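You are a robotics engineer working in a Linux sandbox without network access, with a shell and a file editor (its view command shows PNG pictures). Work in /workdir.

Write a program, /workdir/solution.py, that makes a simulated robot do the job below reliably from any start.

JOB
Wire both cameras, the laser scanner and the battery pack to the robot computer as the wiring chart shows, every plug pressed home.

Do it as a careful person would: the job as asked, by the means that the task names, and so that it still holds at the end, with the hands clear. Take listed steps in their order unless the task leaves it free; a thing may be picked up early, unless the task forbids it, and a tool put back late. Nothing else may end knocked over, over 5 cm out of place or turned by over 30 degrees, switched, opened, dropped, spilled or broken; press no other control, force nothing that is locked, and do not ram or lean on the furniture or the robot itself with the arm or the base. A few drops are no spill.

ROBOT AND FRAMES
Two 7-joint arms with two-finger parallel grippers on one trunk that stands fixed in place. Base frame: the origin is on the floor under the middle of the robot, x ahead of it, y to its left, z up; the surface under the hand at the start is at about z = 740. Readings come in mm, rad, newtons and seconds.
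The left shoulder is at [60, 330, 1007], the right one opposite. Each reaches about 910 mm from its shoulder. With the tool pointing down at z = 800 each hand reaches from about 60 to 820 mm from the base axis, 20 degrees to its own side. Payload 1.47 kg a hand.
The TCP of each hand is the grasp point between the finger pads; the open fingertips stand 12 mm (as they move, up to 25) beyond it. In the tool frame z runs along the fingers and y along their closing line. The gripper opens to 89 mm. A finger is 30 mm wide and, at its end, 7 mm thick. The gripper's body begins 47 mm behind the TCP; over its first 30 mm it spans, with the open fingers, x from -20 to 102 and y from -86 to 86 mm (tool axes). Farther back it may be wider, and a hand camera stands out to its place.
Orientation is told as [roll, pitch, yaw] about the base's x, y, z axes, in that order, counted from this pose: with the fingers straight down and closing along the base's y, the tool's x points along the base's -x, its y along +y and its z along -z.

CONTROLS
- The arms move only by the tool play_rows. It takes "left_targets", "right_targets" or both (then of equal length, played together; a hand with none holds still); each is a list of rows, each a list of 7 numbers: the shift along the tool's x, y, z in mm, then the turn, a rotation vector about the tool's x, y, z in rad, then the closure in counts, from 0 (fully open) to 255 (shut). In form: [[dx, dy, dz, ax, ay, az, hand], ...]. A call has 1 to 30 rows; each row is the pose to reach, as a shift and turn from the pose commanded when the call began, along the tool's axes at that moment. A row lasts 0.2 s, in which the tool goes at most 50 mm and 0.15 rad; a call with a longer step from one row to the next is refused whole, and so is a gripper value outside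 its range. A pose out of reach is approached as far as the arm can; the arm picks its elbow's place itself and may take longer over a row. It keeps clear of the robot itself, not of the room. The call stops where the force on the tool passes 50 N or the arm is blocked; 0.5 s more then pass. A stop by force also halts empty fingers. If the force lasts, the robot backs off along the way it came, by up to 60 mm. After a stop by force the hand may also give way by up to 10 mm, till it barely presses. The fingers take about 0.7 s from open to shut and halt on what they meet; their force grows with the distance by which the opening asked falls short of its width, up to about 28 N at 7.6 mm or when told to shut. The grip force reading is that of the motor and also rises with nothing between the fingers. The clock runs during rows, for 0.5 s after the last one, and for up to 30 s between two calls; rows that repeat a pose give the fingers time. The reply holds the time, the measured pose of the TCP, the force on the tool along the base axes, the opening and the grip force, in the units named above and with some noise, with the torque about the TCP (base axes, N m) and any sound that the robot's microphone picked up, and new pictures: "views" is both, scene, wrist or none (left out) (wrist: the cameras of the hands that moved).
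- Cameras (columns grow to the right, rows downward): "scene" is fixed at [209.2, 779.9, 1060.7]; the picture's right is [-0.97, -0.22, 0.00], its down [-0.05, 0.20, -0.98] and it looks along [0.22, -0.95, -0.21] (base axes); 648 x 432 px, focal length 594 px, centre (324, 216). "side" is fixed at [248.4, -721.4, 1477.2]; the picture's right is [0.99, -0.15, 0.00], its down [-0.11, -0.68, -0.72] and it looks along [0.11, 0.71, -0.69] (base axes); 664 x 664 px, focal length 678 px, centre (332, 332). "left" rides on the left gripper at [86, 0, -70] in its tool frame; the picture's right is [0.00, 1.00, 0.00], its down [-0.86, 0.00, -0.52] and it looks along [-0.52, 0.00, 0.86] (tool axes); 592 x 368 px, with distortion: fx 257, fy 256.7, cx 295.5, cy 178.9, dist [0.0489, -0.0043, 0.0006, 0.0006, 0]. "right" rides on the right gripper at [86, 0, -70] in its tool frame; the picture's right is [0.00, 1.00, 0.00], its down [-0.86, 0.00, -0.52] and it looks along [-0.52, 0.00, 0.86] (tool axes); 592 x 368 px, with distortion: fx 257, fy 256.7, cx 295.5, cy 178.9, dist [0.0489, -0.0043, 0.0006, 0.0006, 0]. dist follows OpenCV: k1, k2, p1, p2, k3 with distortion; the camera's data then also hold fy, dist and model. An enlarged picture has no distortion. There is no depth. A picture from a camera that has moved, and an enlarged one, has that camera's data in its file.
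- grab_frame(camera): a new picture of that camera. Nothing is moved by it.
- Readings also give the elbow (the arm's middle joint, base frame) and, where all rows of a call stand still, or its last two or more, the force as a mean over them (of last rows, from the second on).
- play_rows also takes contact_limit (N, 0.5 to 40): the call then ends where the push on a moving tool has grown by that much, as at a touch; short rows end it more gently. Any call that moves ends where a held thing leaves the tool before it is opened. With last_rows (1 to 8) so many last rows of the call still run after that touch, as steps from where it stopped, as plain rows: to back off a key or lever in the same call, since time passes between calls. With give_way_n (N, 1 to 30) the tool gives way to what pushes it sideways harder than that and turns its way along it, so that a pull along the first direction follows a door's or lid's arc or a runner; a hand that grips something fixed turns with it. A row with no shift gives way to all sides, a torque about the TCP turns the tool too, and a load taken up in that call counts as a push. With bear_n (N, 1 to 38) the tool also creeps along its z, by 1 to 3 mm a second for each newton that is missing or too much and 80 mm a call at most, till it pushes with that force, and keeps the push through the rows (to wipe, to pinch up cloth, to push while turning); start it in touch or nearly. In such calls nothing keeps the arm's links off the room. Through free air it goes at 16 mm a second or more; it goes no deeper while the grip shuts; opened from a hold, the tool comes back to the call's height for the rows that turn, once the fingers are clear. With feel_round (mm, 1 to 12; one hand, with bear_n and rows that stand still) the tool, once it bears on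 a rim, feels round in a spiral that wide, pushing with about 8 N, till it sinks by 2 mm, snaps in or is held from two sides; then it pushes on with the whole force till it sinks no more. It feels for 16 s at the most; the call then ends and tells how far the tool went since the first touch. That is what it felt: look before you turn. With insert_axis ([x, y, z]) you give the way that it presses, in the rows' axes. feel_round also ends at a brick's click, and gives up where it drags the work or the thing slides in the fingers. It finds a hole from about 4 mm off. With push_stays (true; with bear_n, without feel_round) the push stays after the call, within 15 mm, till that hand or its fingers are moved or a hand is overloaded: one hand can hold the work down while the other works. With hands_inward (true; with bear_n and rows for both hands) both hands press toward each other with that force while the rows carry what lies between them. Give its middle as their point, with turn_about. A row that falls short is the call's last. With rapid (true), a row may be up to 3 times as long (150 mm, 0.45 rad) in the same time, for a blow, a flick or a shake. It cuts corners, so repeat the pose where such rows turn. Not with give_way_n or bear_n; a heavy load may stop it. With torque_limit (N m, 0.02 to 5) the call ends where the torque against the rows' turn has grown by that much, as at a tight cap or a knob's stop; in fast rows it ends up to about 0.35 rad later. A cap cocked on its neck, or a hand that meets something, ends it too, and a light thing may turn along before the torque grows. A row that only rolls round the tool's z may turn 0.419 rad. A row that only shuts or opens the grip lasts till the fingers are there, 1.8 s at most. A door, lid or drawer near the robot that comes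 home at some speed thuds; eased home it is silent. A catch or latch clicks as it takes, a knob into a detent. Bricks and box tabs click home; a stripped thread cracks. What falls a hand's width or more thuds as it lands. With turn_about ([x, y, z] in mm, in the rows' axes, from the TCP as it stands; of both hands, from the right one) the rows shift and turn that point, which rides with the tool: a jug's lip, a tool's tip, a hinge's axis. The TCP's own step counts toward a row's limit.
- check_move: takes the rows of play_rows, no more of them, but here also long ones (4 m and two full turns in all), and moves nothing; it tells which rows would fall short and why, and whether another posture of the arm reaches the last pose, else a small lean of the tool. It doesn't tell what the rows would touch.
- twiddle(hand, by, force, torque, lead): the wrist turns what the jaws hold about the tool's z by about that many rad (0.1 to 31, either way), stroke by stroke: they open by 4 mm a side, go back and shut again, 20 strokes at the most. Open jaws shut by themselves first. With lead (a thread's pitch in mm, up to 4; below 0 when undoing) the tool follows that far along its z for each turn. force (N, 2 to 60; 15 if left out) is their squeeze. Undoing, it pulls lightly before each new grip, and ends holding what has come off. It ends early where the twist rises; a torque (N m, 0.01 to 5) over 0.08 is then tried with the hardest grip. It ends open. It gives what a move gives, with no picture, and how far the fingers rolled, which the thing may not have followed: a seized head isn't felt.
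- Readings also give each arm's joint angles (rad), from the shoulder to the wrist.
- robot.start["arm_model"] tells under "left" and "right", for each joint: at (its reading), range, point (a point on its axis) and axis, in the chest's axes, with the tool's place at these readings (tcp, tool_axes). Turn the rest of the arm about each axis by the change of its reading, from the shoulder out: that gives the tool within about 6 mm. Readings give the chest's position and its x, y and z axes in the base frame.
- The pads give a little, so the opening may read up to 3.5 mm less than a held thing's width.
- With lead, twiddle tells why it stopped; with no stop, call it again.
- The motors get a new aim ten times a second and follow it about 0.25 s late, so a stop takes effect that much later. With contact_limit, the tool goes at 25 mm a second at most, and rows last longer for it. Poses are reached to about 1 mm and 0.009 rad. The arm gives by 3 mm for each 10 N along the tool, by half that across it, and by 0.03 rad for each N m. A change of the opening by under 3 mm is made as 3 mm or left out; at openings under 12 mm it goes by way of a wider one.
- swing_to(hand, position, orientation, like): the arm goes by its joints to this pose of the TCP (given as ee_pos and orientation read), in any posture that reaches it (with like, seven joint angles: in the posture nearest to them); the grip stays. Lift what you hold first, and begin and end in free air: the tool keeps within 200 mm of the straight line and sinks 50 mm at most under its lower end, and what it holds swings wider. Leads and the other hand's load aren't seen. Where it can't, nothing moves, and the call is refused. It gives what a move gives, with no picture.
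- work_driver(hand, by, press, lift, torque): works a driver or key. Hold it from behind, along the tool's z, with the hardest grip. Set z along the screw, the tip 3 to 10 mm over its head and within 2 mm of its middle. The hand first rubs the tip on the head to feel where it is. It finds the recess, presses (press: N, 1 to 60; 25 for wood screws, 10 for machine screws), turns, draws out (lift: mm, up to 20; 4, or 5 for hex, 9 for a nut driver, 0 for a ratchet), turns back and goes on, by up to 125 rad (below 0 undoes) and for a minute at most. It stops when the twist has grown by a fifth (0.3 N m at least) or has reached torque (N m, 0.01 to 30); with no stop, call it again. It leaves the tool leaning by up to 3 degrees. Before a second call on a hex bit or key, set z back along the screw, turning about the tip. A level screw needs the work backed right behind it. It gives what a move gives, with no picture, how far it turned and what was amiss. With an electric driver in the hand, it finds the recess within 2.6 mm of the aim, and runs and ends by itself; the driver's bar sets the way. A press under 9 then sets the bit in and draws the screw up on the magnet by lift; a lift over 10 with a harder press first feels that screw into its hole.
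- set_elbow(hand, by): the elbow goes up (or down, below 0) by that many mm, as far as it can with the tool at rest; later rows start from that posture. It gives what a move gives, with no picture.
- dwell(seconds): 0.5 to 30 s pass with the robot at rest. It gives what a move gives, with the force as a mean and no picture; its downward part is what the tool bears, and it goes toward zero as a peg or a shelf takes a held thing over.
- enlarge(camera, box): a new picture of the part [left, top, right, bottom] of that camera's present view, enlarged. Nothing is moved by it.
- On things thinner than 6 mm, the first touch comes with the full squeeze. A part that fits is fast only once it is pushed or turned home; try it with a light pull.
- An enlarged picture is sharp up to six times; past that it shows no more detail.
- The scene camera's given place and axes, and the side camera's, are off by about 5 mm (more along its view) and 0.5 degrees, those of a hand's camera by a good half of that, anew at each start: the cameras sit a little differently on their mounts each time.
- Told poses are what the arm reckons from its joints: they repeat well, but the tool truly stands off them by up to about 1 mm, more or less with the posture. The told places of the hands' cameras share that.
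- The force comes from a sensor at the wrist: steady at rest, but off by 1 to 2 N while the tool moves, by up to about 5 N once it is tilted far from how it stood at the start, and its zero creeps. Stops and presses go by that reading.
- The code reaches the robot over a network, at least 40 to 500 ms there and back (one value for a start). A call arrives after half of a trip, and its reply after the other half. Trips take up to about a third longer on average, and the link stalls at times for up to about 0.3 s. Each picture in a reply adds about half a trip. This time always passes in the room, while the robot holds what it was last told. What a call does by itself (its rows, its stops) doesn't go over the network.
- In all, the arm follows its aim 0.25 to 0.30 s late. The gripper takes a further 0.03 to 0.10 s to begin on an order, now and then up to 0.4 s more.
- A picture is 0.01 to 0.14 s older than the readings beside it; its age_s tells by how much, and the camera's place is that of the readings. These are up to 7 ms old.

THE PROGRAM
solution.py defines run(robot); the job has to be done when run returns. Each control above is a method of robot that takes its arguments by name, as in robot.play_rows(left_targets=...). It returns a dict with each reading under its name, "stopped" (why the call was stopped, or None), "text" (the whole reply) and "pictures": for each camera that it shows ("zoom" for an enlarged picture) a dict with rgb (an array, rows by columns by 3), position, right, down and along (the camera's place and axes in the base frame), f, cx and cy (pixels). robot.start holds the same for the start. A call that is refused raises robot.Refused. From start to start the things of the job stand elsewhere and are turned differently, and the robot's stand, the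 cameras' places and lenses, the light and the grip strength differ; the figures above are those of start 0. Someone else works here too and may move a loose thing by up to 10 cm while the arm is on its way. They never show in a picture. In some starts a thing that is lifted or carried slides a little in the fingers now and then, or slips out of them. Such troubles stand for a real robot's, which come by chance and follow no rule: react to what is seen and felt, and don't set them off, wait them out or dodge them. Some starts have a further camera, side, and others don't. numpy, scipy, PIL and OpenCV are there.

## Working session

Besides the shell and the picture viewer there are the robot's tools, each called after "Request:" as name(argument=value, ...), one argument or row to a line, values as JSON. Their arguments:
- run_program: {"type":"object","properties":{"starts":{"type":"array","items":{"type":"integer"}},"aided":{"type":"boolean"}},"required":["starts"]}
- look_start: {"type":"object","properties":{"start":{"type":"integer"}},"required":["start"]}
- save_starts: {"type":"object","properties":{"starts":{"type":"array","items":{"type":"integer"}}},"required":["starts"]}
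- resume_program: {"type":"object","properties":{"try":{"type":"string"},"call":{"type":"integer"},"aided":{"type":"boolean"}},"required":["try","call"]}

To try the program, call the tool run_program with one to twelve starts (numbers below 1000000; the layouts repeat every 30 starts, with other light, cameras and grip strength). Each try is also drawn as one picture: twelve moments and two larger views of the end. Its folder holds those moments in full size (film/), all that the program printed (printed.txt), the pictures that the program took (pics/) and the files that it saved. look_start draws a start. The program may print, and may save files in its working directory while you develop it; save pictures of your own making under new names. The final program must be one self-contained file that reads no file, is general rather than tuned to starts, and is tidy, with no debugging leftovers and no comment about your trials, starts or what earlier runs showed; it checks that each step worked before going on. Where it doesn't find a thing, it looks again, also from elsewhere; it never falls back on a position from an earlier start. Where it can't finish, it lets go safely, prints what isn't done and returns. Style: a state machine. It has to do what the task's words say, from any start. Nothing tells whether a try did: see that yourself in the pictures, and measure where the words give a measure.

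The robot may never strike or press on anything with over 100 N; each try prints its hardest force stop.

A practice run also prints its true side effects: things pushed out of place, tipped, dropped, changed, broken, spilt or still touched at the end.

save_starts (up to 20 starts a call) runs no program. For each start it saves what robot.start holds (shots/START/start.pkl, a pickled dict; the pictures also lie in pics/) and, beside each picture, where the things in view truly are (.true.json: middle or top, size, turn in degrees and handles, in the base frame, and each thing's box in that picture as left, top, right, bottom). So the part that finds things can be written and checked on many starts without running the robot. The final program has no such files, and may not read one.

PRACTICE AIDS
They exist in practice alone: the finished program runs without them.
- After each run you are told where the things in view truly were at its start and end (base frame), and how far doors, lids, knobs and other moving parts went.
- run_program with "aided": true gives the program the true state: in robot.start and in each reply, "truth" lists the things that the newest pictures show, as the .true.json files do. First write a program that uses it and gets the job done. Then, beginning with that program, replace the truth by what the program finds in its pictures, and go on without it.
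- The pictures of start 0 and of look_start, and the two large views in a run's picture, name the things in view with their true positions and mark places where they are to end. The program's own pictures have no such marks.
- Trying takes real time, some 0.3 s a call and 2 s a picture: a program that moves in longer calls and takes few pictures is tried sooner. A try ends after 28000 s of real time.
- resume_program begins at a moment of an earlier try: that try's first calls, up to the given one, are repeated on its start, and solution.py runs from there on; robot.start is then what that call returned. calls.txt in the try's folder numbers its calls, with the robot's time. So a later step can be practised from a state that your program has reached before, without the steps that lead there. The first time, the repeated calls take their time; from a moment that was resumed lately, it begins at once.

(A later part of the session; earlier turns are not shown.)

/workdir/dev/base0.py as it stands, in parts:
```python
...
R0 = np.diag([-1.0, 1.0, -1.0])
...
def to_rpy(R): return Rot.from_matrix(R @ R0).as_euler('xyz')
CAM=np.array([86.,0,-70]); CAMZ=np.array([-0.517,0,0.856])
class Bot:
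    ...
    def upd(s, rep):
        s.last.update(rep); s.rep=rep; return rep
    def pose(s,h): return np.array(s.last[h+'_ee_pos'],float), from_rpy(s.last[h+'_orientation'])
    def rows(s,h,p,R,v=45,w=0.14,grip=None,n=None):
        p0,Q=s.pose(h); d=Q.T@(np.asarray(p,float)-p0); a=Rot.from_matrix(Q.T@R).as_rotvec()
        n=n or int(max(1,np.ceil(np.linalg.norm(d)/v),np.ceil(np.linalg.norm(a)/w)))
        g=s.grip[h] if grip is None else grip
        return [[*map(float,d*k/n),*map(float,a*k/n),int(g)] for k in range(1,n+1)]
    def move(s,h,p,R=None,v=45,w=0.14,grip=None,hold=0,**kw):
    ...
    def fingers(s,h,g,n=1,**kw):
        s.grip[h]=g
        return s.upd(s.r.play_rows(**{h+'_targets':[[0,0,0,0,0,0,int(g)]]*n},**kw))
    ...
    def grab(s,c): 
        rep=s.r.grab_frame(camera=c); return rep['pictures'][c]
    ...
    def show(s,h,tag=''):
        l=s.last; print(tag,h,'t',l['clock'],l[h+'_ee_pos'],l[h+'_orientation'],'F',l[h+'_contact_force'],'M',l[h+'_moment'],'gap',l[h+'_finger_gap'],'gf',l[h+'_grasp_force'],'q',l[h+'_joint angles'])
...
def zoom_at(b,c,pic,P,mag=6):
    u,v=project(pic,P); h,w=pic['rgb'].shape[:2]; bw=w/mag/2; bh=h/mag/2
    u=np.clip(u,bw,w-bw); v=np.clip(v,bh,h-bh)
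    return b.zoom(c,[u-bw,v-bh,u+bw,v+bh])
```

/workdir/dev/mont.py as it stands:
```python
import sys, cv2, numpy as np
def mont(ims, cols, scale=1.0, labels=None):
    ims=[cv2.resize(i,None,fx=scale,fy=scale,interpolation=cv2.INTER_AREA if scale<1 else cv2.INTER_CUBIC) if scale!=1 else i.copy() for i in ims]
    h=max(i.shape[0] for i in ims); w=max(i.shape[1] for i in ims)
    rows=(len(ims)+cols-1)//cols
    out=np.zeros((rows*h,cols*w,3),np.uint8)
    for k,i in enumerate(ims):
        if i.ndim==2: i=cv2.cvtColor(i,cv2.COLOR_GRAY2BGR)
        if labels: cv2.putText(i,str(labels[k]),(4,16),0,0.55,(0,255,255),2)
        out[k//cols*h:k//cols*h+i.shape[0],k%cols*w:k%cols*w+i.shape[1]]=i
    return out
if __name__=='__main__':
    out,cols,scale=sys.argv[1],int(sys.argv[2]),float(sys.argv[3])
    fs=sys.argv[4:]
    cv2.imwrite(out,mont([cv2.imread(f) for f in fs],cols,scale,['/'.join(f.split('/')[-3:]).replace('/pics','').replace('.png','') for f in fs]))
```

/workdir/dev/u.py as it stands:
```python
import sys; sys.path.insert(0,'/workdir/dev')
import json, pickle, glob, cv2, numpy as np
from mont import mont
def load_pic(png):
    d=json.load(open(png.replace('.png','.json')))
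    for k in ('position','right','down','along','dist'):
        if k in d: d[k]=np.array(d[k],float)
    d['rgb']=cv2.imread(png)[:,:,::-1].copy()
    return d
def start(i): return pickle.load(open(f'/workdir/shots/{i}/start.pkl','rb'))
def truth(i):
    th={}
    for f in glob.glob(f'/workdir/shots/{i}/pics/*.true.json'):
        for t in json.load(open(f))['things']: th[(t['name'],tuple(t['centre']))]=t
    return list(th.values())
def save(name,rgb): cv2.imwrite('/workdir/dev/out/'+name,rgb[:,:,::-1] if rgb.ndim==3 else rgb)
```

```bash
cd /workdir/dev; cat > t3.py <<'E'
from u import *
from base0 import *
np.set_printoptions(precision=2,suppress=True,linewidth=200)
def ray(p,u,v):
    d=p['along']+p['right']*(u-p['cx'])/p['f']+p['down']*(v-p['cy'])/p['f']; return d
for n in ('007','010','014','017','020'):
    p=load_pic(f'/workdir/runs/004_start0/pics/{n}_zoom.png')
    g=cv2.GaussianBlur(p['rgb'].max(2),(0,0),0.7)
    m=(g<42).astype(np.uint8)
    k,lab,st,c=cv2.connectedComponentsWithStats(m)
    for i in range(1,k):
        if 400<st[i,4]<3500 and st[i,4]>0.7*st[i,2]*st[i,3]:
            d=ray(p,*c[i]); 
            print(n,st[i],c[i],'at 785:',p['position']+d*(785-p['position'][2])/d[2],'slope',d[:2]/-d[2], 'size',st[i,2:4]*(p['position'][2]-785)/p['f'])
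E
python3 t3.py
```

```text
007 [ 407   88   53   65 2503] [439.19 121.42] at 785: [449.66 179.82 785.  ] slope [0.05 0.16] size [11.32 13.89]
007 [ 349   91   33   62 1499] [361.54 123.68] at 785: [450.16 163.23 785.  ] slope [0.06 0.07] size [ 7.05 13.25]
007 [  31  153   58   39 2145] [ 59.04 172.78] at 785: [460.71  98.61 785.  ] slope [ 0.11 -0.26] size [12.39  8.33]
007 [ 384  297   64   27 1703] [415.77 310.09] at 785: [489.97 174.85 785.  ] slope [0.26 0.13] size [13.67  5.77]
010 [ 393  151   58   39 2255] [421.48 170.05] at 785: [460.38  96.57 785.  ] slope [0.1  0.13] size [12.44  8.37]
010 [171 190   6 183 781] [174.1  292.96] at 785: [486.82  43.54 785.  ] slope [ 0.23 -0.14] size [ 1.29 39.25]
010 [  45  230   62   25 1537] [ 75.76 242.05] at 785: [475.93  22.43 785.  ] slope [ 0.18 -0.25] size [13.3   5.36]
014 [  37  223   60   41 2449] [ 66.58 243.09] at 785: [476.12 -49.4  785.  ] slope [ 0.19 -0.25] size [12.86  8.79]
014 [ 207  231   63   25 1537] [238.08 243.06] at 785: [476.07 -12.62 785.  ] slope [ 0.18 -0.06] size [13.51  5.36]
014 [ 379  230   62   26 1599] [409.75 242.55] at 785: [475.93  24.18 785.  ] slope [0.18 0.13] size [13.29  5.57]
017 [ 372  221   61   42 2525] [402.4  241.55] at 785: [475.74 -47.78 785.  ] slope [0.18 0.12] size [13.11  9.02]
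017 [217 228  30  29 662] [231.14 241.96] at 785: [475.88 -84.58 785.  ] slope [ 0.18 -0.07] size [6.45 6.23]
017 [ 543  229   49   25 1213] [567.24 241.06] at 785: [475.6  -12.38 785.  ] slope [0.18 0.3 ] size [10.53  5.37]
020 [241 179  29  28 601] [254.9  192.77] at 785: [ 465.19 -158.19  785.  ] slope [ 0.13 -0.17] size [6.25 6.04]
```

```bash
cd /workdir; cat >> dev/base0.py <<'E'
def tool(dv,u,al,s=1):
    dv=np.array(dv,float);u=np.array(u,float)
    z=np.cos(al)*dv-np.sin(al)*u; x=s*(np.sin(al)*dv+np.cos(al)*u)
    return np.stack([x,np.cross(z,x),z],1)
def look(cam,target,down=(0,0,-1)):
    a=np.asarray(target,float)-cam; a/=np.linalg.norm(a)
    r=np.cross(down,a); r/=np.linalg.norm(r); d=np.cross(a,r)
    C=np.array([[0,1,0],[-.856,0,-.517],[-.517,0,.856]])
    R=np.stack([r,d,a],1)@C
    U,_,V=np.linalg.svd(R); R=U@V
    return np.asarray(cam,float)-R@CAM,R
def swing(b,h,p,R,like=None):
    kw={} if like is None else {'like':[float(x) for x in like]}
    rep=b.upd(b.r.swing_to(hand=h,position=[float(x) for x in p],orientation=[float(x) for x in to_rpy(R)],**kw))
    if rep['stopped']: print('STOP swing',rep['stopped'])
    return rep
E
cat > dev/e2.py <<'E'
def run(robot):
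    b=Bot(robot)
    p,R=look([330,-60,880],[400,150,830],(0,0,1)); print(p,to_rpy(R))
    b.move('left',[390,150,800],R0)
    for g in (0,80,150,175,190,205,220,255):
        b.fingers('left',g); b.show('left','g%d'%g)
        b.move('left',[390,150,772],R0)
        rep=b.move('left',[390,150,745],R0,v=2,contact_limit=3); b.show('left','touch')
        if g==0: print(rep['text'])
        b.upd(robot.dwell(seconds=0.5)); b.show('left','dwell')
        b.move('left',[390,150,790],R0)
    b.fingers('left',190)
    b.move('left',[390,150,860],R0)
    b.grab('side'); b.grab('left'); b.grab('scene')
    R=tool([0,1,0],[0,0,1],np.radians(45))
    t=time.time()
    print(robot.check_move(left_targets=b.rows('left',[390,150,860],R,n=1))['text'])
    rep=swing(b,'left',[390,150,860],R,[1.0,.34,-.2,2.34,-.49,1.13,2.75]); print(rep['text'])
    b.move('left',[390,150,785],R)
    rep=b.move('left',[390,150,745],R,v=2,contact_limit=3); b.show('left','touch45')
    b.upd(robot.dwell(seconds=0.5)); b.show('left','dwell')
    b.move('left',[390,150,800],R)
    pic=b.grab('side'); zoom_at(b,'side',pic,[390,100,850],2.5)
    pic=b.grab('scene'); zoom_at(b,'scene',pic,[390,100,850],1.6); b.grab('left')
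    b.move('left',[390,150,900],R)
    R2=tool([0,0,-1],[-1,0,0],np.radians(45))
    print(robot.check_move(left_targets=b.rows('left',[440,100,880],R2,n=5))['text'])
    b.move('left',[440,100,880],R2); b.show('left','ins')
    pic=b.grab('side'); zoom_at(b,'side',pic,[390,100,880],2.5)
    pic=b.grab('scene'); zoom_at(b,'scene',pic,[390,100,880],1.6); b.grab('left')
E
cat dev/base0.py dev/e2.py > solution.py
```

```text
(no output)
```

Request:
run_program(
  starts=[0],
)

```text
start 0: the program ran to its end; ended at 73 s after 65 calls; force stops 0; side effects: none; picture: runs/005_start0/film.png
truly, at the start (base frame, mm): green lead middle [336.0, 16.0, 743.0]; green plug middle [338.0, 184.0, 746.0], turned -1.0 degrees; green plug middle [334.0, -151.0, 746.0], turned -1.0 degrees; red lead middle [385.0, -99.0, 743.0]; red plug middle [379.0, 46.0, 746.0], turned 2.0 degrees; red plug middle [389.0, -245.0, 746.0], turned 2.0 degrees; orange lead middle [314.0, -126.0, 743.0]; orange plug middle [317.0, 59.0, 745.0], turned -8.0 degrees; orange plug middle [342.0, -308.0, 745.0], turned 12.0 degrees; purple lead middle [259.0, -62.0, 743.0]; purple plug middle [260.0, 143.0, 745.0], turned 0.0 degrees; purple plug middle [259.0, -267.0, 745.0], turned 0.0 degrees; drive unit middle [288.0, -382.0, 771.0], turned -90.0 degrees; battery middle [395.0, -380.0, 751.0], turned -86.0 degrees
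truly, at the end (base frame, mm): green lead middle [336.0, 16.0, 743.0]; green plug middle [338.0, 184.0, 746.0], turned -1.0 degrees; green plug middle [334.0, -151.0, 746.0], turned -1.0 degrees; red lead middle [385.0, -99.0, 743.0]; red plug middle [379.0, 46.0, 746.0], turned 2.0 degrees; red plug middle [389.0, -245.0, 746.0], turned 2.0 degrees; orange lead middle [314.0, -126.0, 743.0]; orange plug middle [317.0, 59.0, 745.0], turned -8.0 degrees; orange plug middle [342.0, -308.0, 745.0], turned 12.0 degrees; purple lead middle [259.0, -62.0, 743.0]; purple plug middle [260.0, 143.0, 745.0], turned 0.0 degrees; purple plug middle [259.0, -267.0, 745.0], turned 0.0 degrees; wiring chart middle [751.0, 5.0, 873.0], turned -87.0 degrees; drive unit middle [288.0, -382.0, 771.0], turned -90.0 degrees; battery middle [395.0, -380.0, 751.0], turned -86.0 degrees
ar along as the tool got
touch left t 41.8 [390.5, 149.9, 765.1] [0.003, -0.002, -0.001] F [0.2, 0.0, 0.5] M [0.0, -0.01, 0.0] gap 12.0 gf 0.0 q [0.922, 0.133, -0.401, 2.592, 0.113, 0.429, -2.726]
dwell left t 42.9 [390.4, 149.9, 765.1] [0.003, -0.002, -0.001] F [0.0, 0.1, 0.3] M [-0.02, 0.0, 0.0] gap 12.0 gf 0.0 q [0.922, 0.133, -0.401, 2.592, 0.113, 0.429, -2.726]
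g255 left t 44.8 [389.7, 150.1, 789.9] [-0.002, 0.0, -0.003] F [0.2, 0.0, 0.1] M [0.01, 0.02, 0.0] gap 0.0 gf 22.3 q [0.925, 0.044, -0.421, 2.59, 0.04, 0.511, -2.676]
STOP left stopped in row 6 (left hand): the force on the tool changed by as much as was asked; the commanded pose now lies on the row's line, as far along as the tool got
touch left t 47.6 [390.3, 149.9, 764.3] [-0.002, 0.0, 0.007] F [0.1, 0.2, -0.1] M [-0.02, 0.02, 0.0] gap 0.0 gf 22.1 q [0.909, 0.134, -0.391, 2.592, 0.127, 0.428, -2.73]
dwell left t 48.7 [390.3, 149.9, 764.3] [-0.002, 0.0, 0.007] F [0.1, 0.2, 0.1] M [-0.01, 0.01, 0.0] gap 0.0 gf 22.9 q [0.909, 0.134, -0.391, 2.592, 0.129, 0.428, -2.731]
every row is in reach
clock: 59.4
left_ee_pos: [389.8, 149.8, 860.4]
left_orientation: [-0.002, 0.784, -1.569]
left_contact_force: [-0.7, 0.9, -0.1]
left_moment: [-0.07, -0.09, -0.06]
left_finger_gap: 22.8
left_grasp_force: 0.0
left_joint angles: [1.237, 0.305, -0.457, 2.103, -0.412, 1.365, 2.546]
left_elbow: [125.0, 211.9, 1272.0]
right_ee_pos: [363.6, -145.1, 1104.1]
right_orientation: [0.0, 0.0, 0.002]
right_contact_force: [0.0, -0.2, 0.0]
right_moment: [0.03, 0.0, 0.01]
right_finger_gap: 88.8
right_grasp_force: 0.2
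right_joint angles: [1.004, -0.44, -0.347, 2.044, -0.147, 1.515, -2.449]
right_elbow: [32.1, -406.9, 1293.0]
chest position: [-0.1, 0.0, 1006.9]
chest axes: [[1.0, 0.0, 0.0], [0.0, 1.0, 0.0], [0.0, 0.0, 1.0]]
STOP left stopped in row 10 (left hand): the force on the tool changed by as much as was asked; the commanded pose now lies on the row's line, as far along as the tool got
touch45 left t 63.1 [389.9, 150.3, 768.4] [0.005, 0.787, -1.573] F [-0.9, 0.5, 0.4] M [-0.07, -0.1, -0.07] gap 22.8 gf 0.1 q [1.194, 0.515, -0.417, 2.128, -0.375, 1.145, 2.599]
dwell left t 64.3 [389.9, 150.5, 768.5] [0.005, 0.787, -1.571] F [-0.9, 0.8, 0.2] M [-0.07, -0.1, -0.07] gap 22.8 gf 0.1 q [1.194, 0.515, -0.417, 2.129, -0.377, 1.143, 2.599]
every row is in reach
ins left t 72.4 [440.2, 100.5, 879.7] [-0.002, -0.782, -0.002] F [-0.9, 0.1, -0.5] M [0.01, -0.12, 0.02] gap 22.8 gf 0.1 q [2.438, 1.042, -1.484, 2.613, 1.59, 0.305, 2.847]
```

```bash
cd /workdir; grep -E "^(g[0-9]|touch|dwell)" runs/005_start0/printed.txt | cut -c1-150; sed -n 4,8p runs/005_start0/printed.txt;  python3 dev/mont.py dev/out/m1.png 3 0.9 $(ls runs/005_start0/pics/*zoom.png) $(ls runs/005_start0/pics/*left.png | tail -2)
```

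```text
g0 left t 2.9 [389.5, 150.2, 800.0] [0.0, 0.0, 0.0] F [0.5, 0.1, 0.1] M [-0.01, 0.07, -0.01] gap 88.8 gf 0.0 q [1.005, 0.012, -0.504, 2.585, 0.01, 0.5
touch left t 6.8 [389.8, 150.2, 752.2] [0.0, 0.0, 0.002] F [0.1, 0.1, 0.0] M [-0.03, 0.01, 0.0] gap 88.8 gf 0.0 q [0.967, 0.183, -0.436, 2.59, 0.202, 
dwell left t 8.0 [389.9, 150.1, 752.3] [0.0, 0.0, 0.0] F [0.1, 0.0, -0.1] M [0.0, 0.01, 0.01] gap 88.8 gf 0.0 q [0.967, 0.183, -0.436, 2.59, 0.202, 0.
g80 left t 10.1 [390.3, 149.7, 789.8] [0.0, 0.0, 0.0] F [0.1, 0.0, -0.2] M [0.0, 0.01, 0.0] gap 60.8 gf 0.1 q [0.991, 0.049, -0.487, 2.587, 0.047, 0.5
touch left t 13.1 [389.7, 150.1, 760.8] [0.0, 0.0, 0.0] F [0.1, -0.2, 0.2] M [0.01, 0.01, 0.0] gap 60.8 gf 0.1 q [0.969, 0.15, -0.445, 2.594, 0.159, 0
dwell left t 14.2 [389.6, 150.2, 760.8] [0.0, 0.0, 0.0] F [0.1, -0.1, 0.3] M [0.01, 0.01, 0.0] gap 60.8 gf 0.0 q [0.969, 0.15, -0.445, 2.594, 0.159, 0
g150 left t 16.1 [390.3, 149.7, 790.2] [-0.002, -0.002, 0.0] F [0.0, 0.0, -0.2] M [0.01, 0.0, 0.0] gap 36.8 gf 0.1 q [0.981, 0.047, -0.475, 2.588, 0.0
touch left t 18.8 [389.4, 149.8, 764.3] [0.0, 0.0, 0.0] F [0.3, -0.1, 0.1] M [0.0, 0.06, 0.0] gap 36.8 gf 0.0 q [0.963, 0.136, -0.442, 2.594, 0.14, 0.
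dwell left t 19.9 [389.5, 149.8, 764.3] [-0.002, -0.002, 0.0] F [0.2, -0.1, 0.2] M [0.0, 0.05, 0.01] gap 36.8 gf 0.0 q [0.963, 0.136, -0.442, 2.594, 0
g175 left t 21.9 [390.5, 150.0, 790.0] [0.004, 0.005, 0.0] F [0.4, -0.2, -0.1] M [0.04, 0.06, 0.0] gap 28.0 gf 0.1 q [0.969, 0.051, -0.464, 2.581, 0.0
touch left t 24.5 [389.7, 149.7, 765.1] [0.004, -0.003, 0.0] F [0.1, -0.1, 0.3] M [0.02, 0.01, 0.0] gap 28.0 gf 0.0 q [0.955, 0.134, -0.433, 2.594, 0.
dwell left t 25.7 [389.8, 149.6, 765.1] [0.004, -0.003, 0.0] F [0.1, -0.2, 0.4] M [0.02, 0.02, 0.0] gap 28.0 gf 0.1 q [0.956, 0.134, -0.433, 2.594, 0.
g190 left t 27.6 [389.7, 150.3, 790.1] [-0.007, 0.002, 0.002] F [0.3, -0.2, -0.2] M [0.03, 0.03, 0.02] gap 22.8 gf 0.1 q [0.951, 0.045, -0.45, 2.59, 0
touch left t 30.3 [389.9, 150.1, 765.2] [0.002, -0.002, -0.003] F [0.3, 0.2, 0.8] M [0.01, 0.06, -0.01] gap 22.8 gf 0.1 q [0.941, 0.133, -0.421, 2.594
dwell left t 31.7 [389.9, 150.1, 765.2] [0.002, -0.002, -0.003] F [0.2, 0.1, 0.6] M [0.03, 0.04, 0.0] gap 22.8 gf 0.0 q [0.941, 0.133, -0.421, 2.594, 
g205 left t 33.5 [390.3, 149.5, 790.2] [-0.004, 0.001, -0.004] F [0.0, 0.0, -0.1] M [0.0, -0.01, 0.0] gap 16.8 gf 0.0 q [0.944, 0.047, -0.44, 2.587, 0
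touch left t 36.1 [390.5, 150.1, 765.2] [0.003, 0.003, 0.005] F [0.1, 0.0, 0.1] M [0.01, 0.02, 0.01] gap 16.8 gf 0.1 q [0.93, 0.134, -0.412, 2.587, 0.
dwell left t 37.2 [390.6, 150.1, 765.2] [0.003, 0.003, 0.005] F [0.2, -0.1, 0.2] M [0.01, 0.04, 0.0] gap 16.8 gf 0.1 q [0.932, 0.136, -0.412, 2.587, 0
g220 left t 39.2 [388.9, 150.1, 790.1] [-0.004, -0.003, -0.003] F [0.1, -0.1, -0.1] M [0.02, 0.01, 0.01] gap 12.0 gf 0.1 q [0.934, 0.04, -0.429, 2.597
touch left t 41.8 [390.5, 149.9, 765.1] [0.003, -0.002, -0.001] F [0.2, 0.0, 0.5] M [0.0, -0.01, 0.0] gap 12.0 gf 0.0 q [0.922, 0.133, -0.401, 2.592, 
dwell left t 42.9 [390.4, 149.9, 765.1] [0.003, -0.002, -0.001] F [0.0, 0.1, 0.3] M [-0.02, 0.0, 0.0] gap 12.0 gf 0.0 q [0.922, 0.133, -0.401, 2.592, 
g255 left t 44.8 [389.7, 150.1, 789.9] [-0.002, 0.0, -0.003] F [0.2, 0.0, 0.1] M [0.01, 0.02, 0.0] gap 0.0 gf 22.3 q [0.925, 0.044, -0.421, 2.59, 0.04
touch left t 47.6 [390.3, 149.9, 764.3] [-0.002, 0.0, 0.007] F [0.1, 0.2, -0.1] M [-0.02, 0.02, 0.0] gap 0.0 gf 22.1 q [0.909, 0.134, -0.391, 2.592, 0
dwell left t 48.7 [390.3, 149.9, 764.3] [-0.002, 0.0, 0.007] F [0.1, 0.2, 0.1] M [-0.01, 0.01, 0.0] gap 0.0 gf 22.9 q [0.909, 0.134, -0.391, 2.592, 0.
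touch45 left t 63.1 [389.9, 150.3, 768.4] [0.005, 0.787, -1.573] F [-0.9, 0.5, 0.4] M [-0.07, -0.1, -0.07] gap 22.8 gf 0.1 q [1.194, 0.515, -0.417, 2.
dwell left t 64.3 [389.9, 150.5, 768.5] [0.005, 0.787, -1.571] F [-0.9, 0.8, 0.2] M [-0.07, -0.1, -0.07] gap 22.8 gf 0.1 q [1.194, 0.515, -0.417, 2.12
touch left t 6.8 [389.8, 150.2, 752.2] [0.0, 0.0, 0.002] F [0.1, 0.1, 0.0] M [-0.03, 0.01, 0.0] gap 88.8 gf 0.0 q [0.967, 0.183, -0.436, 2.59, 0.202, 0.393, -2.791]
clock: 6.8
left_ee_pos: [389.8, 150.2, 752.2]
left_orientation: [0.0, 0.0, 0.002]
left_contact_force: [0.1, 0.1, 0.0]
```

View /workdir/dev/out/m1.png

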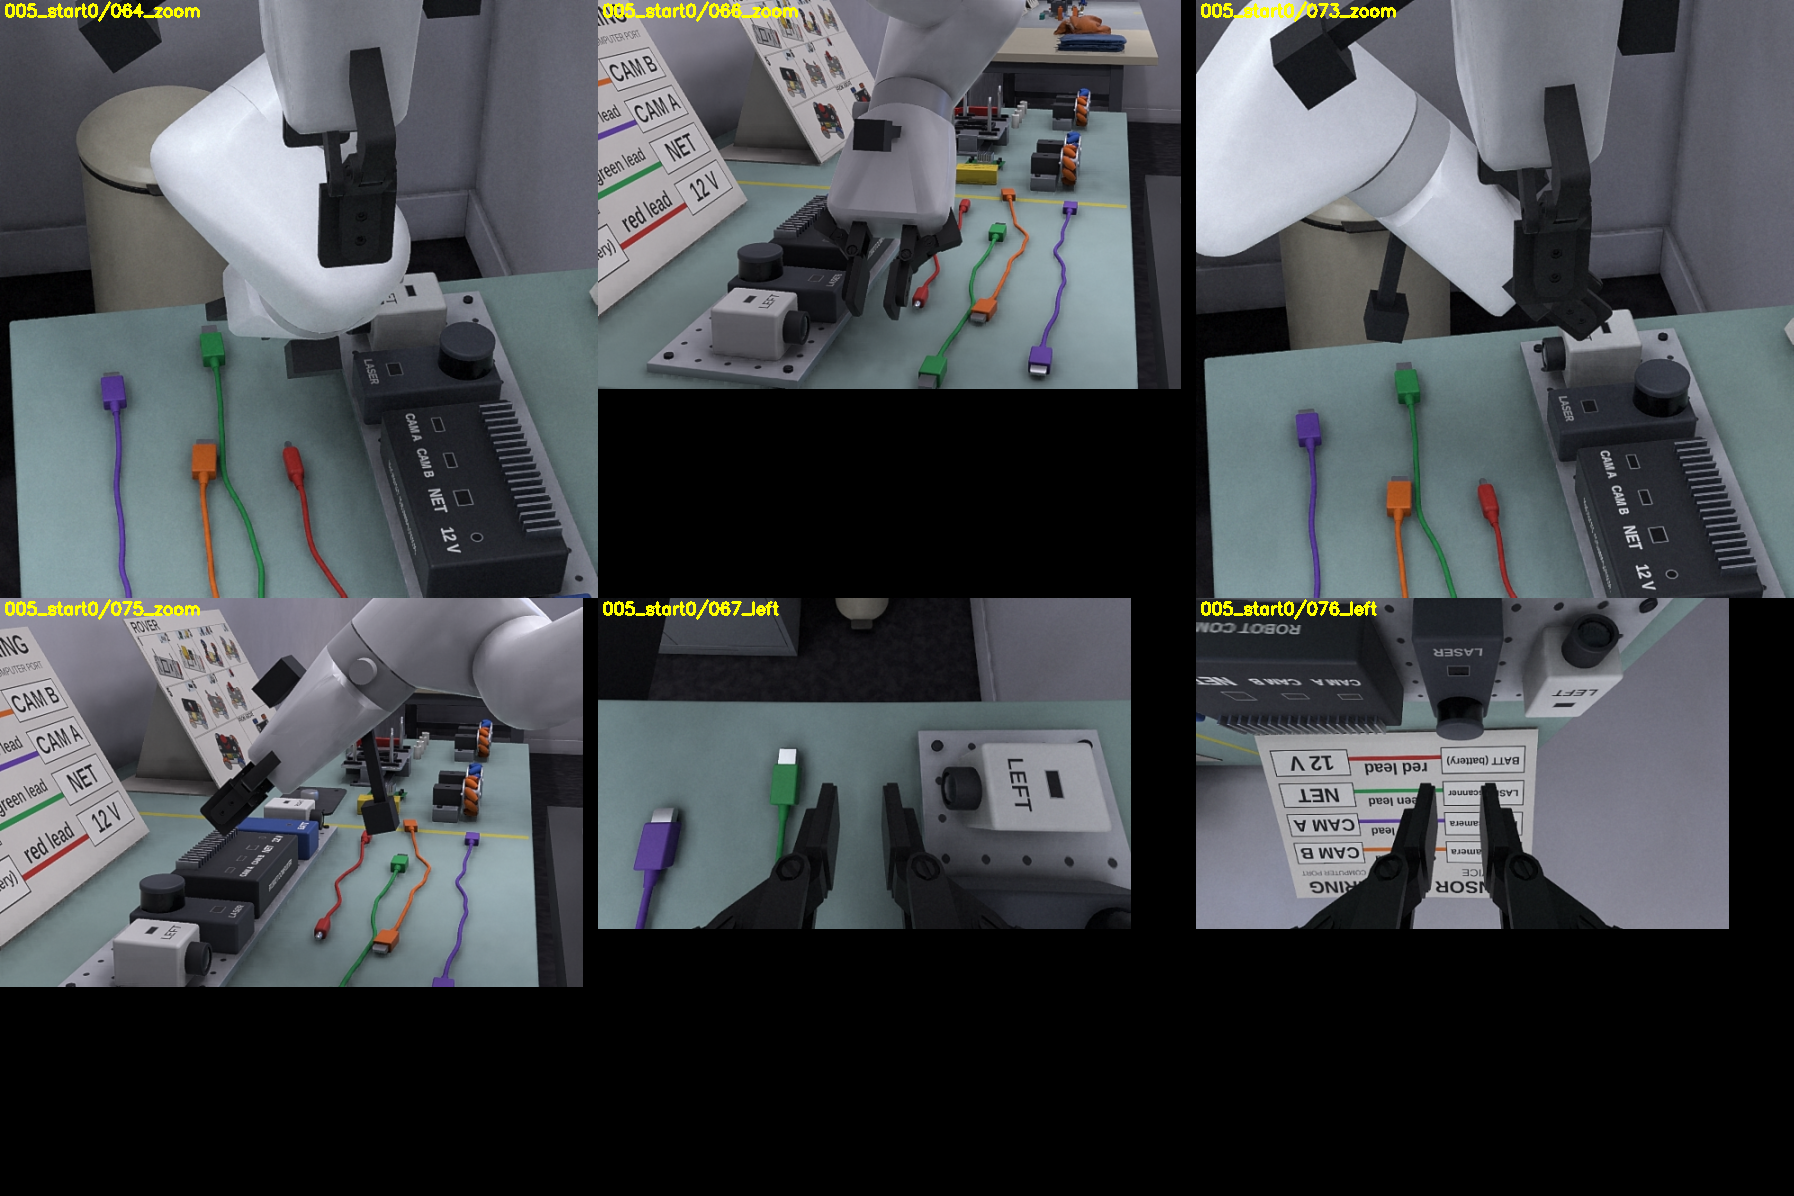

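```bash
cd /workdir; cat > dev/e3.py <<'E'
SOCK={'LEFT':(490,175,790),'LASER':(461,97,780),'CAMA':(475,23.6,790),'CAMB':(475,-12.3,790),'NET':(475,-48.2,790),'12V':(475,-84.2,790),'BATT':(465,-158,785),'RIGHT':(490,-235,790)}
TIP={'green':13,'red':10,'orange':9,'purple':9}
def one(b,h,col,sign,sock):
    robot=b.r; al=np.radians(40)
    th=robot.grab_frame(camera='side')['truth']
    ps=[t for t in th if t['name']==col+' plug' and t['centre'][2]<760]
    t=max(ps,key=lambda t:sign*t['centre'][1]); print('PLUG',t)
    y=np.radians(t['yaw']); d=sign*np.array([-np.sin(y),np.cos(y),0]); up=np.array([0,0,1.])
    c=np.array(t['centre'],float)+d*(10-TIP[col])/2
    R=tool(d,up,al); C=c-6.5*d; C[2]=741
    p=C-R@[-15,0,25]
    b.fingers(h,170)
    b.move(h,[*b.pose(h)[0][:2],960])
    swing(b,h,[p[0],p[1],940],R,[1.0,.5,-.2,2.2,-.49,1.13,2.6])
    b.move(h,p+[0,0,25],R); pic=b.grab(h)
    b.move(h,p,R,v=5,contact_limit=6); b.show(h,'down')
    b.fingers(h,255); b.show(h,'shut')
    p0,Q=b.pose(h); tip=Q.T@(c+d*(14+TIP[col])-p0); print('tip in tool',tip)
    pic=b.grab(h); zoom_at(b,h,pic,c,4)
    b.move(h,p+[0,0,100],R,v=25)
    S=np.array(SOCK[sock],float); R2=tool([0,0,-1],[-1,0,0],al)
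    p2=S-R2@tip
    b.move(h,p2+[0,0,50],R2,v=25,w=0.1); b.show(h,'over'); b.grab('scene'); b.grab('side')
    b.move(h,p2+[0,0,4],R2,v=25); b.move(h,p2+[0,0,4],R2)
    pic=b.grab(h); zoom_at(b,h,pic,S+[0,0,10],4)
    rep=b.move(h,p2+[0,0,-16],R2,v=1,contact_limit=5); b.show(h,'touch'); print('depth',(p2-b.pose(h)[0]).round(1),rep['text'][:300] if 'sound' in rep['text'] else '')
    ax=R2.T@[0,0,-1]
    rep=b.upd(robot.play_rows(**{h+'_targets':[[0,0,0,0,0,0,255]]*5},bear_n=25,feel_round=4,insert_axis=[float(x) for x in ax])); b.show(h,'feel'); print('depth',(p2-b.pose(h)[0]).round(1))
    print([l for l in rep['text'].split('\n') if not l.startswith(('left_','right_','chest'))], [k for k in rep if not k.startswith(('left_','right_'))])
    pic=b.grab(h); zoom_at(b,h,pic,S+[0,0,10],4)
    b.fingers(h,190)
    b.move(h,b.pose(h)[0]-R2[:,2]*50,R2,v=15); pic=b.grab(h); zoom_at(b,h,pic,S+[0,0,10],4)
    b.move(h,b.pose(h)[0]-R2[:,2]*50+[0,0,50],R2)
    b.move(h,[350,300 if h=='left' else -330,1000],R2)
    b.grab('scene'); b.grab('side')
def run(robot):
    b=Bot(robot)
    b.move('right',[350,-400,1100],R0)
    one(b,'left','green',1,'LASER')
    one(b,'right','green',-1,'NET')
    one(b,'left','red',1,'12V')
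    one(b,'right','red',-1,'BATT')
E
cat dev/base0.py dev/e3.py > solution.py
```

```text
(no output)
```

Request:
run_program(
  starts=[0],
  aided=true,
)

```text
start 0: the program did not end by itself; ended at 12622 s after 10002 calls; force stops 0; side effects: rig red a is still touched; rig green lead is still touched; picture: runs/006_start0/film.png
truly, at the start (base frame, mm): green lead middle [336.0, 16.0, 743.0]; green plug middle [338.0, 184.0, 746.0], turned -1.0 degrees; green plug middle [334.0, -151.0, 746.0], turned -1.0 degrees; red lead middle [385.0, -99.0, 743.0]; red plug middle [379.0, 46.0, 746.0], turned 2.0 degrees; red plug middle [389.0, -245.0, 746.0], turned 2.0 degrees; orange lead middle [314.0, -126.0, 743.0]; orange plug middle [317.0, 59.0, 745.0], turned -8.0 degrees; orange plug middle [342.0, -308.0, 745.0], turned 12.0 degrees; purple lead middle [259.0, -62.0, 743.0]; purple plug middle [260.0, 143.0, 745.0], turned 0.0 degrees; purple plug middle [259.0, -267.0, 745.0], turned 0.0 degrees; drive unit middle [288.0, -382.0, 771.0], turned -90.0 degrees; battery middle [395.0, -380.0, 751.0], turned -86.0 degrees
truly, at the end (base frame, mm): green lead middle [460.0, -10.0, 860.0]; green plug middle [461.0, 99.0, 791.0], turned 90.0 degrees; green plug middle [468.0, -54.0, 809.0], turned -73.0 degrees; red lead middle [438.0, -128.0, 813.0]; red plug middle [459.0, -65.0, 857.0], turned 77.0 degrees; red plug middle [390.0, -232.0, 746.0], turned -19.0 degrees; orange lead middle [314.0, -126.0, 743.0]; orange plug middle [317.0, 59.0, 745.0], turned -8.0 degrees; orange plug middle [342.0, -308.0, 745.0], turned 12.0 degrees; purple lead middle [259.0, -62.0, 743.0]; purple plug middle [260.0, 143.0,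 745.0], turned 0.0 degrees; purple plug middle [259.0, -267.0, 745.0], turned 0.0 degrees; drive unit middle [288.0, -382.0, 771.0], turned -90.0 degrees; battery middle [395.0, -380.0, 751.0], turned -86.0 degrees; drive unit middle [288.0, -468.0, 771.0], turned -90.0 degrees; motor board middle [395.0, -460.0, 751.0], turned -93.0 degrees
.3, -0.3, 2.5] M [0.18, -0.24, -0.01] gap 29.5 gf 0.1 q [1.18, 0.897, -0.73, 1.62, 0.414, 1.733, 2.827]
shut right t 58.7 [373.9, -101.2, 781.3] [0.0, 0.869, 0.578] F [0.2, -0.1, 1.0] M [0.08, -0.1, -0.01] gap 20.4 gf 27.9 q [1.183, 0.894, -0.73, 1.625, 0.414, 1.73, 2.827]
tip in tool [ 2.76817292 -0.56174069 53.30624561]
over right t 64.6 [442.7, -47.9, 883.2] [0.012, -0.7, -0.002] F [-0.2, -0.4, -0.9] M [0.04, -0.08, 0.04] gap 20.4 gf 28.0 q [2.409, 1.236, -1.55, 2.482, 1.445, 0.597, 3.054]
STOP right stopped in row 4 (right hand): the force on the tool changed by as much as was asked; the commanded pose now lies on the row's line, as far along as the tool got
touch right t 68.8 [443.0, -47.2, 836.6] [-0.005, -0.698, 0.003] F [-0.7, 0.4, 0.5] M [0.11, -0.09, 0.08] gap 20.4 gf 27.9 q [2.353, 1.25, -1.396, 2.459, 1.576, 0.518, 3.019]
depth [-0.1 -0.4 -4. ] 
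feel right t 82.3 [440.1, -51.5, 824.4] [-0.019, -0.822, 0.042] F [-0.4, -0.5, -0.6] M [0.06, -0.1, 0.07] gap 12.0 gf 27.7 q [2.36, 1.248, -1.269, 2.468, 1.78, 0.318, 2.894]
depth [2.8 3.9 8.2]
['clock: 82.3', "right joints allow a turn about the tool's z of: [1.745, 0.0]", 'the right tool went since the first touch: [-3.2, -4.4, -11.8]', 'the right forearm leant on something, up to 54 N', 'hardest press of base, trunk or arm so far: 54 N', 'stops so far: 1', "stopped in row 5 (right hand): the arm was blocked (forearm on the robot's body); the commanded pose is now the measured one"] ['stopped', 'text', 'clock', "right joints allow a turn about the tool's z of", 'the right tool went since the first touch', 'the right forearm leant on something, up to 54 N', 'chest position', 'chest axes', 'hardest press of base, trunk or arm so far', 'stops so far', 'stopped in row 5 (right hand)', 'truth', 'pictures']
PLUG {'name': 'red plug', 'centre': [379.0, 46.0, 746.0], 'size': [12.0, 12.0, 48.0], 'yaw': 2.0, 'tilt': 90, 'foot_top_z': [740.0, 752.0]}
down left t 98.9 [380.0, 30.0, 769.0] [0.003, 0.871, -1.529] F [-1.5, 1.0, 1.1] M [-0.16, -0.19, -0.15] gap 30.0 gf 0.0 q [1.255, 0.812, -0.346, 1.62, -0.213, 1.489, 2.627]
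shut left t 99.9 [379.8, 29.9, 769.2] [0.005, 0.868, -1.527] F [-1.4, 0.8, 0.7] M [-0.14, -0.18, -0.11] gap 12.0 gf 28.0 q [1.257, 0.808, -0.346, 1.623, -0.213, 1.485, 2.628]
tip in tool [ 8.22836352 -0.10902419 45.60747219]
over left t 106.0 [440.0, -65.0, 878.4] [0.196, -0.461, -0.314] F [-0.9, 0.6, -0.8] M [0.02, -0.09, 0.02] gap 12.0 gf 28.5 q [2.204, 1.45, -1.646, 2.047, 1.293, 1.103, 3.058]
```

```bash
cd /workdir; head -c 5000 runs/006_start0/printed.txt | cut -c1-420; ls runs/006_start0/pics/*.png | tr '\n' ' ' | sed 's#runs/006_start0/pics/##g'; python3 dev/mont.py dev/out/m1.png 4 0.7 $(ls runs/006_start0/pics/*.png | tail -n +5 | head -24)
```

```text
PLUG {'name': 'green plug', 'centre': [338.0, 184.0, 746.0], 'size': [17.0, 12.0, 51.0], 'yaw': -1.0, 'tilt': 90, 'foot_top_z': [740.0, 752.0]}
down left t 15.3 [337.5, 166.0, 768.4] [0.002, 0.874, -1.588] F [-0.8, 0.8, -0.1] M [-0.05, -0.1, -0.07] gap 29.5 gf 0.1 q [1.377, 0.483, -0.497, 2.253, -0.351, 1.171, 2.66]
shut left t 16.6 [337.4, 166.1, 768.3] [0.002, 0.874, -1.588] F [-0.9, 0.9, 0.0] M [-0.07, -0.1, -0.08] gap 17.2 gf 27.8 q [1.379, 0.483, -0.497, 2.253, -0.351, 1.171, 2.66]
tip in tool [10.75556746  0.20314386 47.6012763 ]
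over left t 24.8 [438.3, 96.6, 873.3] [0.004, -0.695, -0.005] F [-0.5, -0.1, -0.8] M [0.03, -0.11, 0.03] gap 17.2 gf 28.1 q [2.429, 1.255, -1.557, 2.594, 1.571, 0.613, 2.899]
STOP left stopped in row 10 (left hand): the force on the tool changed by as much as was asked; the commanded pose now lies on the row's line, as far along as the tool got
touch left t 30.1 [439.3, 97.1, 821.4] [0.007, -0.7, -0.009] F [-0.6, 0.2, -0.3] M [0.02, -0.08, 0.02] gap 17.2 gf 27.6 q [2.36, 1.278, -1.374, 2.562, 1.787, 0.536, 2.813]
depth [-0.7 -0.3  2. ] 
feel left t 36.8 [438.4, 100.5, 806.4] [-0.002, -0.78, -0.004] F [-0.9, 0.3, 0.7] M [0.07, -0.05, 0.02] gap 16.8 gf 27.9 q [2.367, 1.326, -1.276, 2.559, 1.977, 0.45, 2.744]
depth [ 0.2 -3.7 17. ]
['clock: 36.8', "left joints allow a turn about the tool's z of: [0.0, -1.92]", 'the left tool went since the first touch: [-0.6, 3.3, -14.8]', 'heard: snap', 'stopped in row 5 (left hand): it sank and bears again, or is held from two sides; the commanded pose is now the measured one'] ['stopped', 'text', 'clock', "left joints allow a turn about the tool's z of", 'the left tool went since the first touch', 'chest pos
PLUG {'name': 'green plug', 'centre': [360.0, -111.0, 749.0], 'size': [17.0, 12.0, 51.0], 'yaw': -57.0, 'tilt': 79, 'foot_top_z': [738.0, 760.0]}
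STOP right stopped in row 5 (right hand): the force on the tool changed by as much as was asked; the commanded pose now lies on the row's line, as far along as the tool got
down right t 57.7 [375.1, -101.1, 781.2] [0.0, 0.869, 0.576] F [-0.3, -0.3, 2.5] M [0.18, -0.24, -0.01] gap 29.5 gf 0.1 q [1.18, 0.897, -0.73, 1.62, 0.414, 1.733, 2.827]
shut right t 58.7 [373.9, -101.2, 781.3] [0.0, 0.869, 0.578] F [0.2, -0.1, 1.0] M [0.08, -0.1, -0.01] gap 20.4 gf 27.9 q [1.183, 0.894, -0.73, 1.625, 0.414, 1.73, 2.827]
tip in tool [ 2.76817292 -0.56174069 53.30624561]
over right t 64.6 [442.7, -47.9, 883.2] [0.012, -0.7, -0.002] F [-0.2, -0.4, -0.9] M [0.04, -0.08, 0.04] gap 20.4 gf 28.0 q [2.409, 1.236, -1.55, 2.482, 1.445, 0.597, 3.054]
STOP right stopped in row 4 (right hand): the force on the tool changed by as much as was asked; the commanded pose now lies on the row's line, as far along as the tool got
touch right t 68.8 [443.0, -47.2, 836.6] [-0.005, -0.698, 0.003] F [-0.7, 0.4, 0.5] M [0.11, -0.09, 0.08] gap 20.4 gf 27.9 q [2.353, 1.25, -1.396, 2.459, 1.576, 0.518, 3.019]
depth [-0.1 -0.4 -4. ] 
feel right t 82.3 [440.1, -51.5, 824.4] [-0.019, -0.822, 0.042] F [-0.4, -0.5, -0.6] M [0.06, -0.1, 0.07] gap 12.0 gf 27.7 q [2.36, 1.248, -1.269, 2.468, 1.78, 0.318, 2.894]
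depth [2.8 3.9 8.2]
['clock: 82.3', "right joints allow a turn about the tool's z of: [1.745, 0.0]", 'the right tool went since the first touch: [-3.2, -4.4, -11.8]', 'the right forearm leant on something, up to 54 N', 'hardest press of base, trunk or arm so far: 54 N', 'stops so far: 1', "stopped in row 5 (right hand): the arm was blocked (forearm on the robot's body); the commanded pose is now the measured one"] ['stopped', 'text', 'c
PLUG {'name': 'red plug', 'centre': [379.0, 46.0, 746.0], 'size': [12.0, 12.0, 48.0], 'yaw': 2.0, 'tilt': 90, 'foot_top_z': [740.0, 752.0]}
down left t 98.9 [380.0, 30.0, 769.0] [0.003, 0.871, -1.529] F [-1.5, 1.0, 1.1] M [-0.16, -0.19, -0.15] gap 30.0 gf 0.0 q [1.255, 0.812, -0.346, 1.62, -0.213, 1.489, 2.627]
shut left t 99.9 [379.8, 29.9, 769.2] [0.005, 0.868, -1.527] F [-1.4, 0.8, 0.7] M [-0.14, -0.18, -0.11] gap 12.0 gf 28.0 q [1.257, 0.808, -0.346, 1.623, -0.213, 1.485, 2.628]
tip in tool [ 8.22836352 -0.10902419 45.60747219]
over left t 106.0 [440.0, -65.0, 878.4] [0.196, -0.461, -0.314] F [-0.9, 0.6, -0.8] M [0.02, -0.09, 0.02] gap 12.0 gf 28.5 q [2.204, 1.45, -1.646, 2.047, 1.293, 1.103, 3.058]
000_left.png 000_right.png 000_scene.png 000_side.png 002_side.png 009_left.png 012_left.png 013_zoom.png 018_scene.png 019_side.png 022_left.png 023_zoom.png 028_left.png 029_zoom.png 032_left.png 033_zoom.png 037_scene.png 038_side.png 039_side.png 045_right.png 048_right.png 049_zoom.png 053_scene.png 054_side.png 057_right.png 058_zoom.png 062_right.png 063_zoom.png 066_right.png 067_zoom.png 071_scene.png 072_side.png 073_side.png 079_left.png 082_left.png 083_zoom.png 087_scene.png 088_side.png 091_left.png 092_zoom.png 
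```

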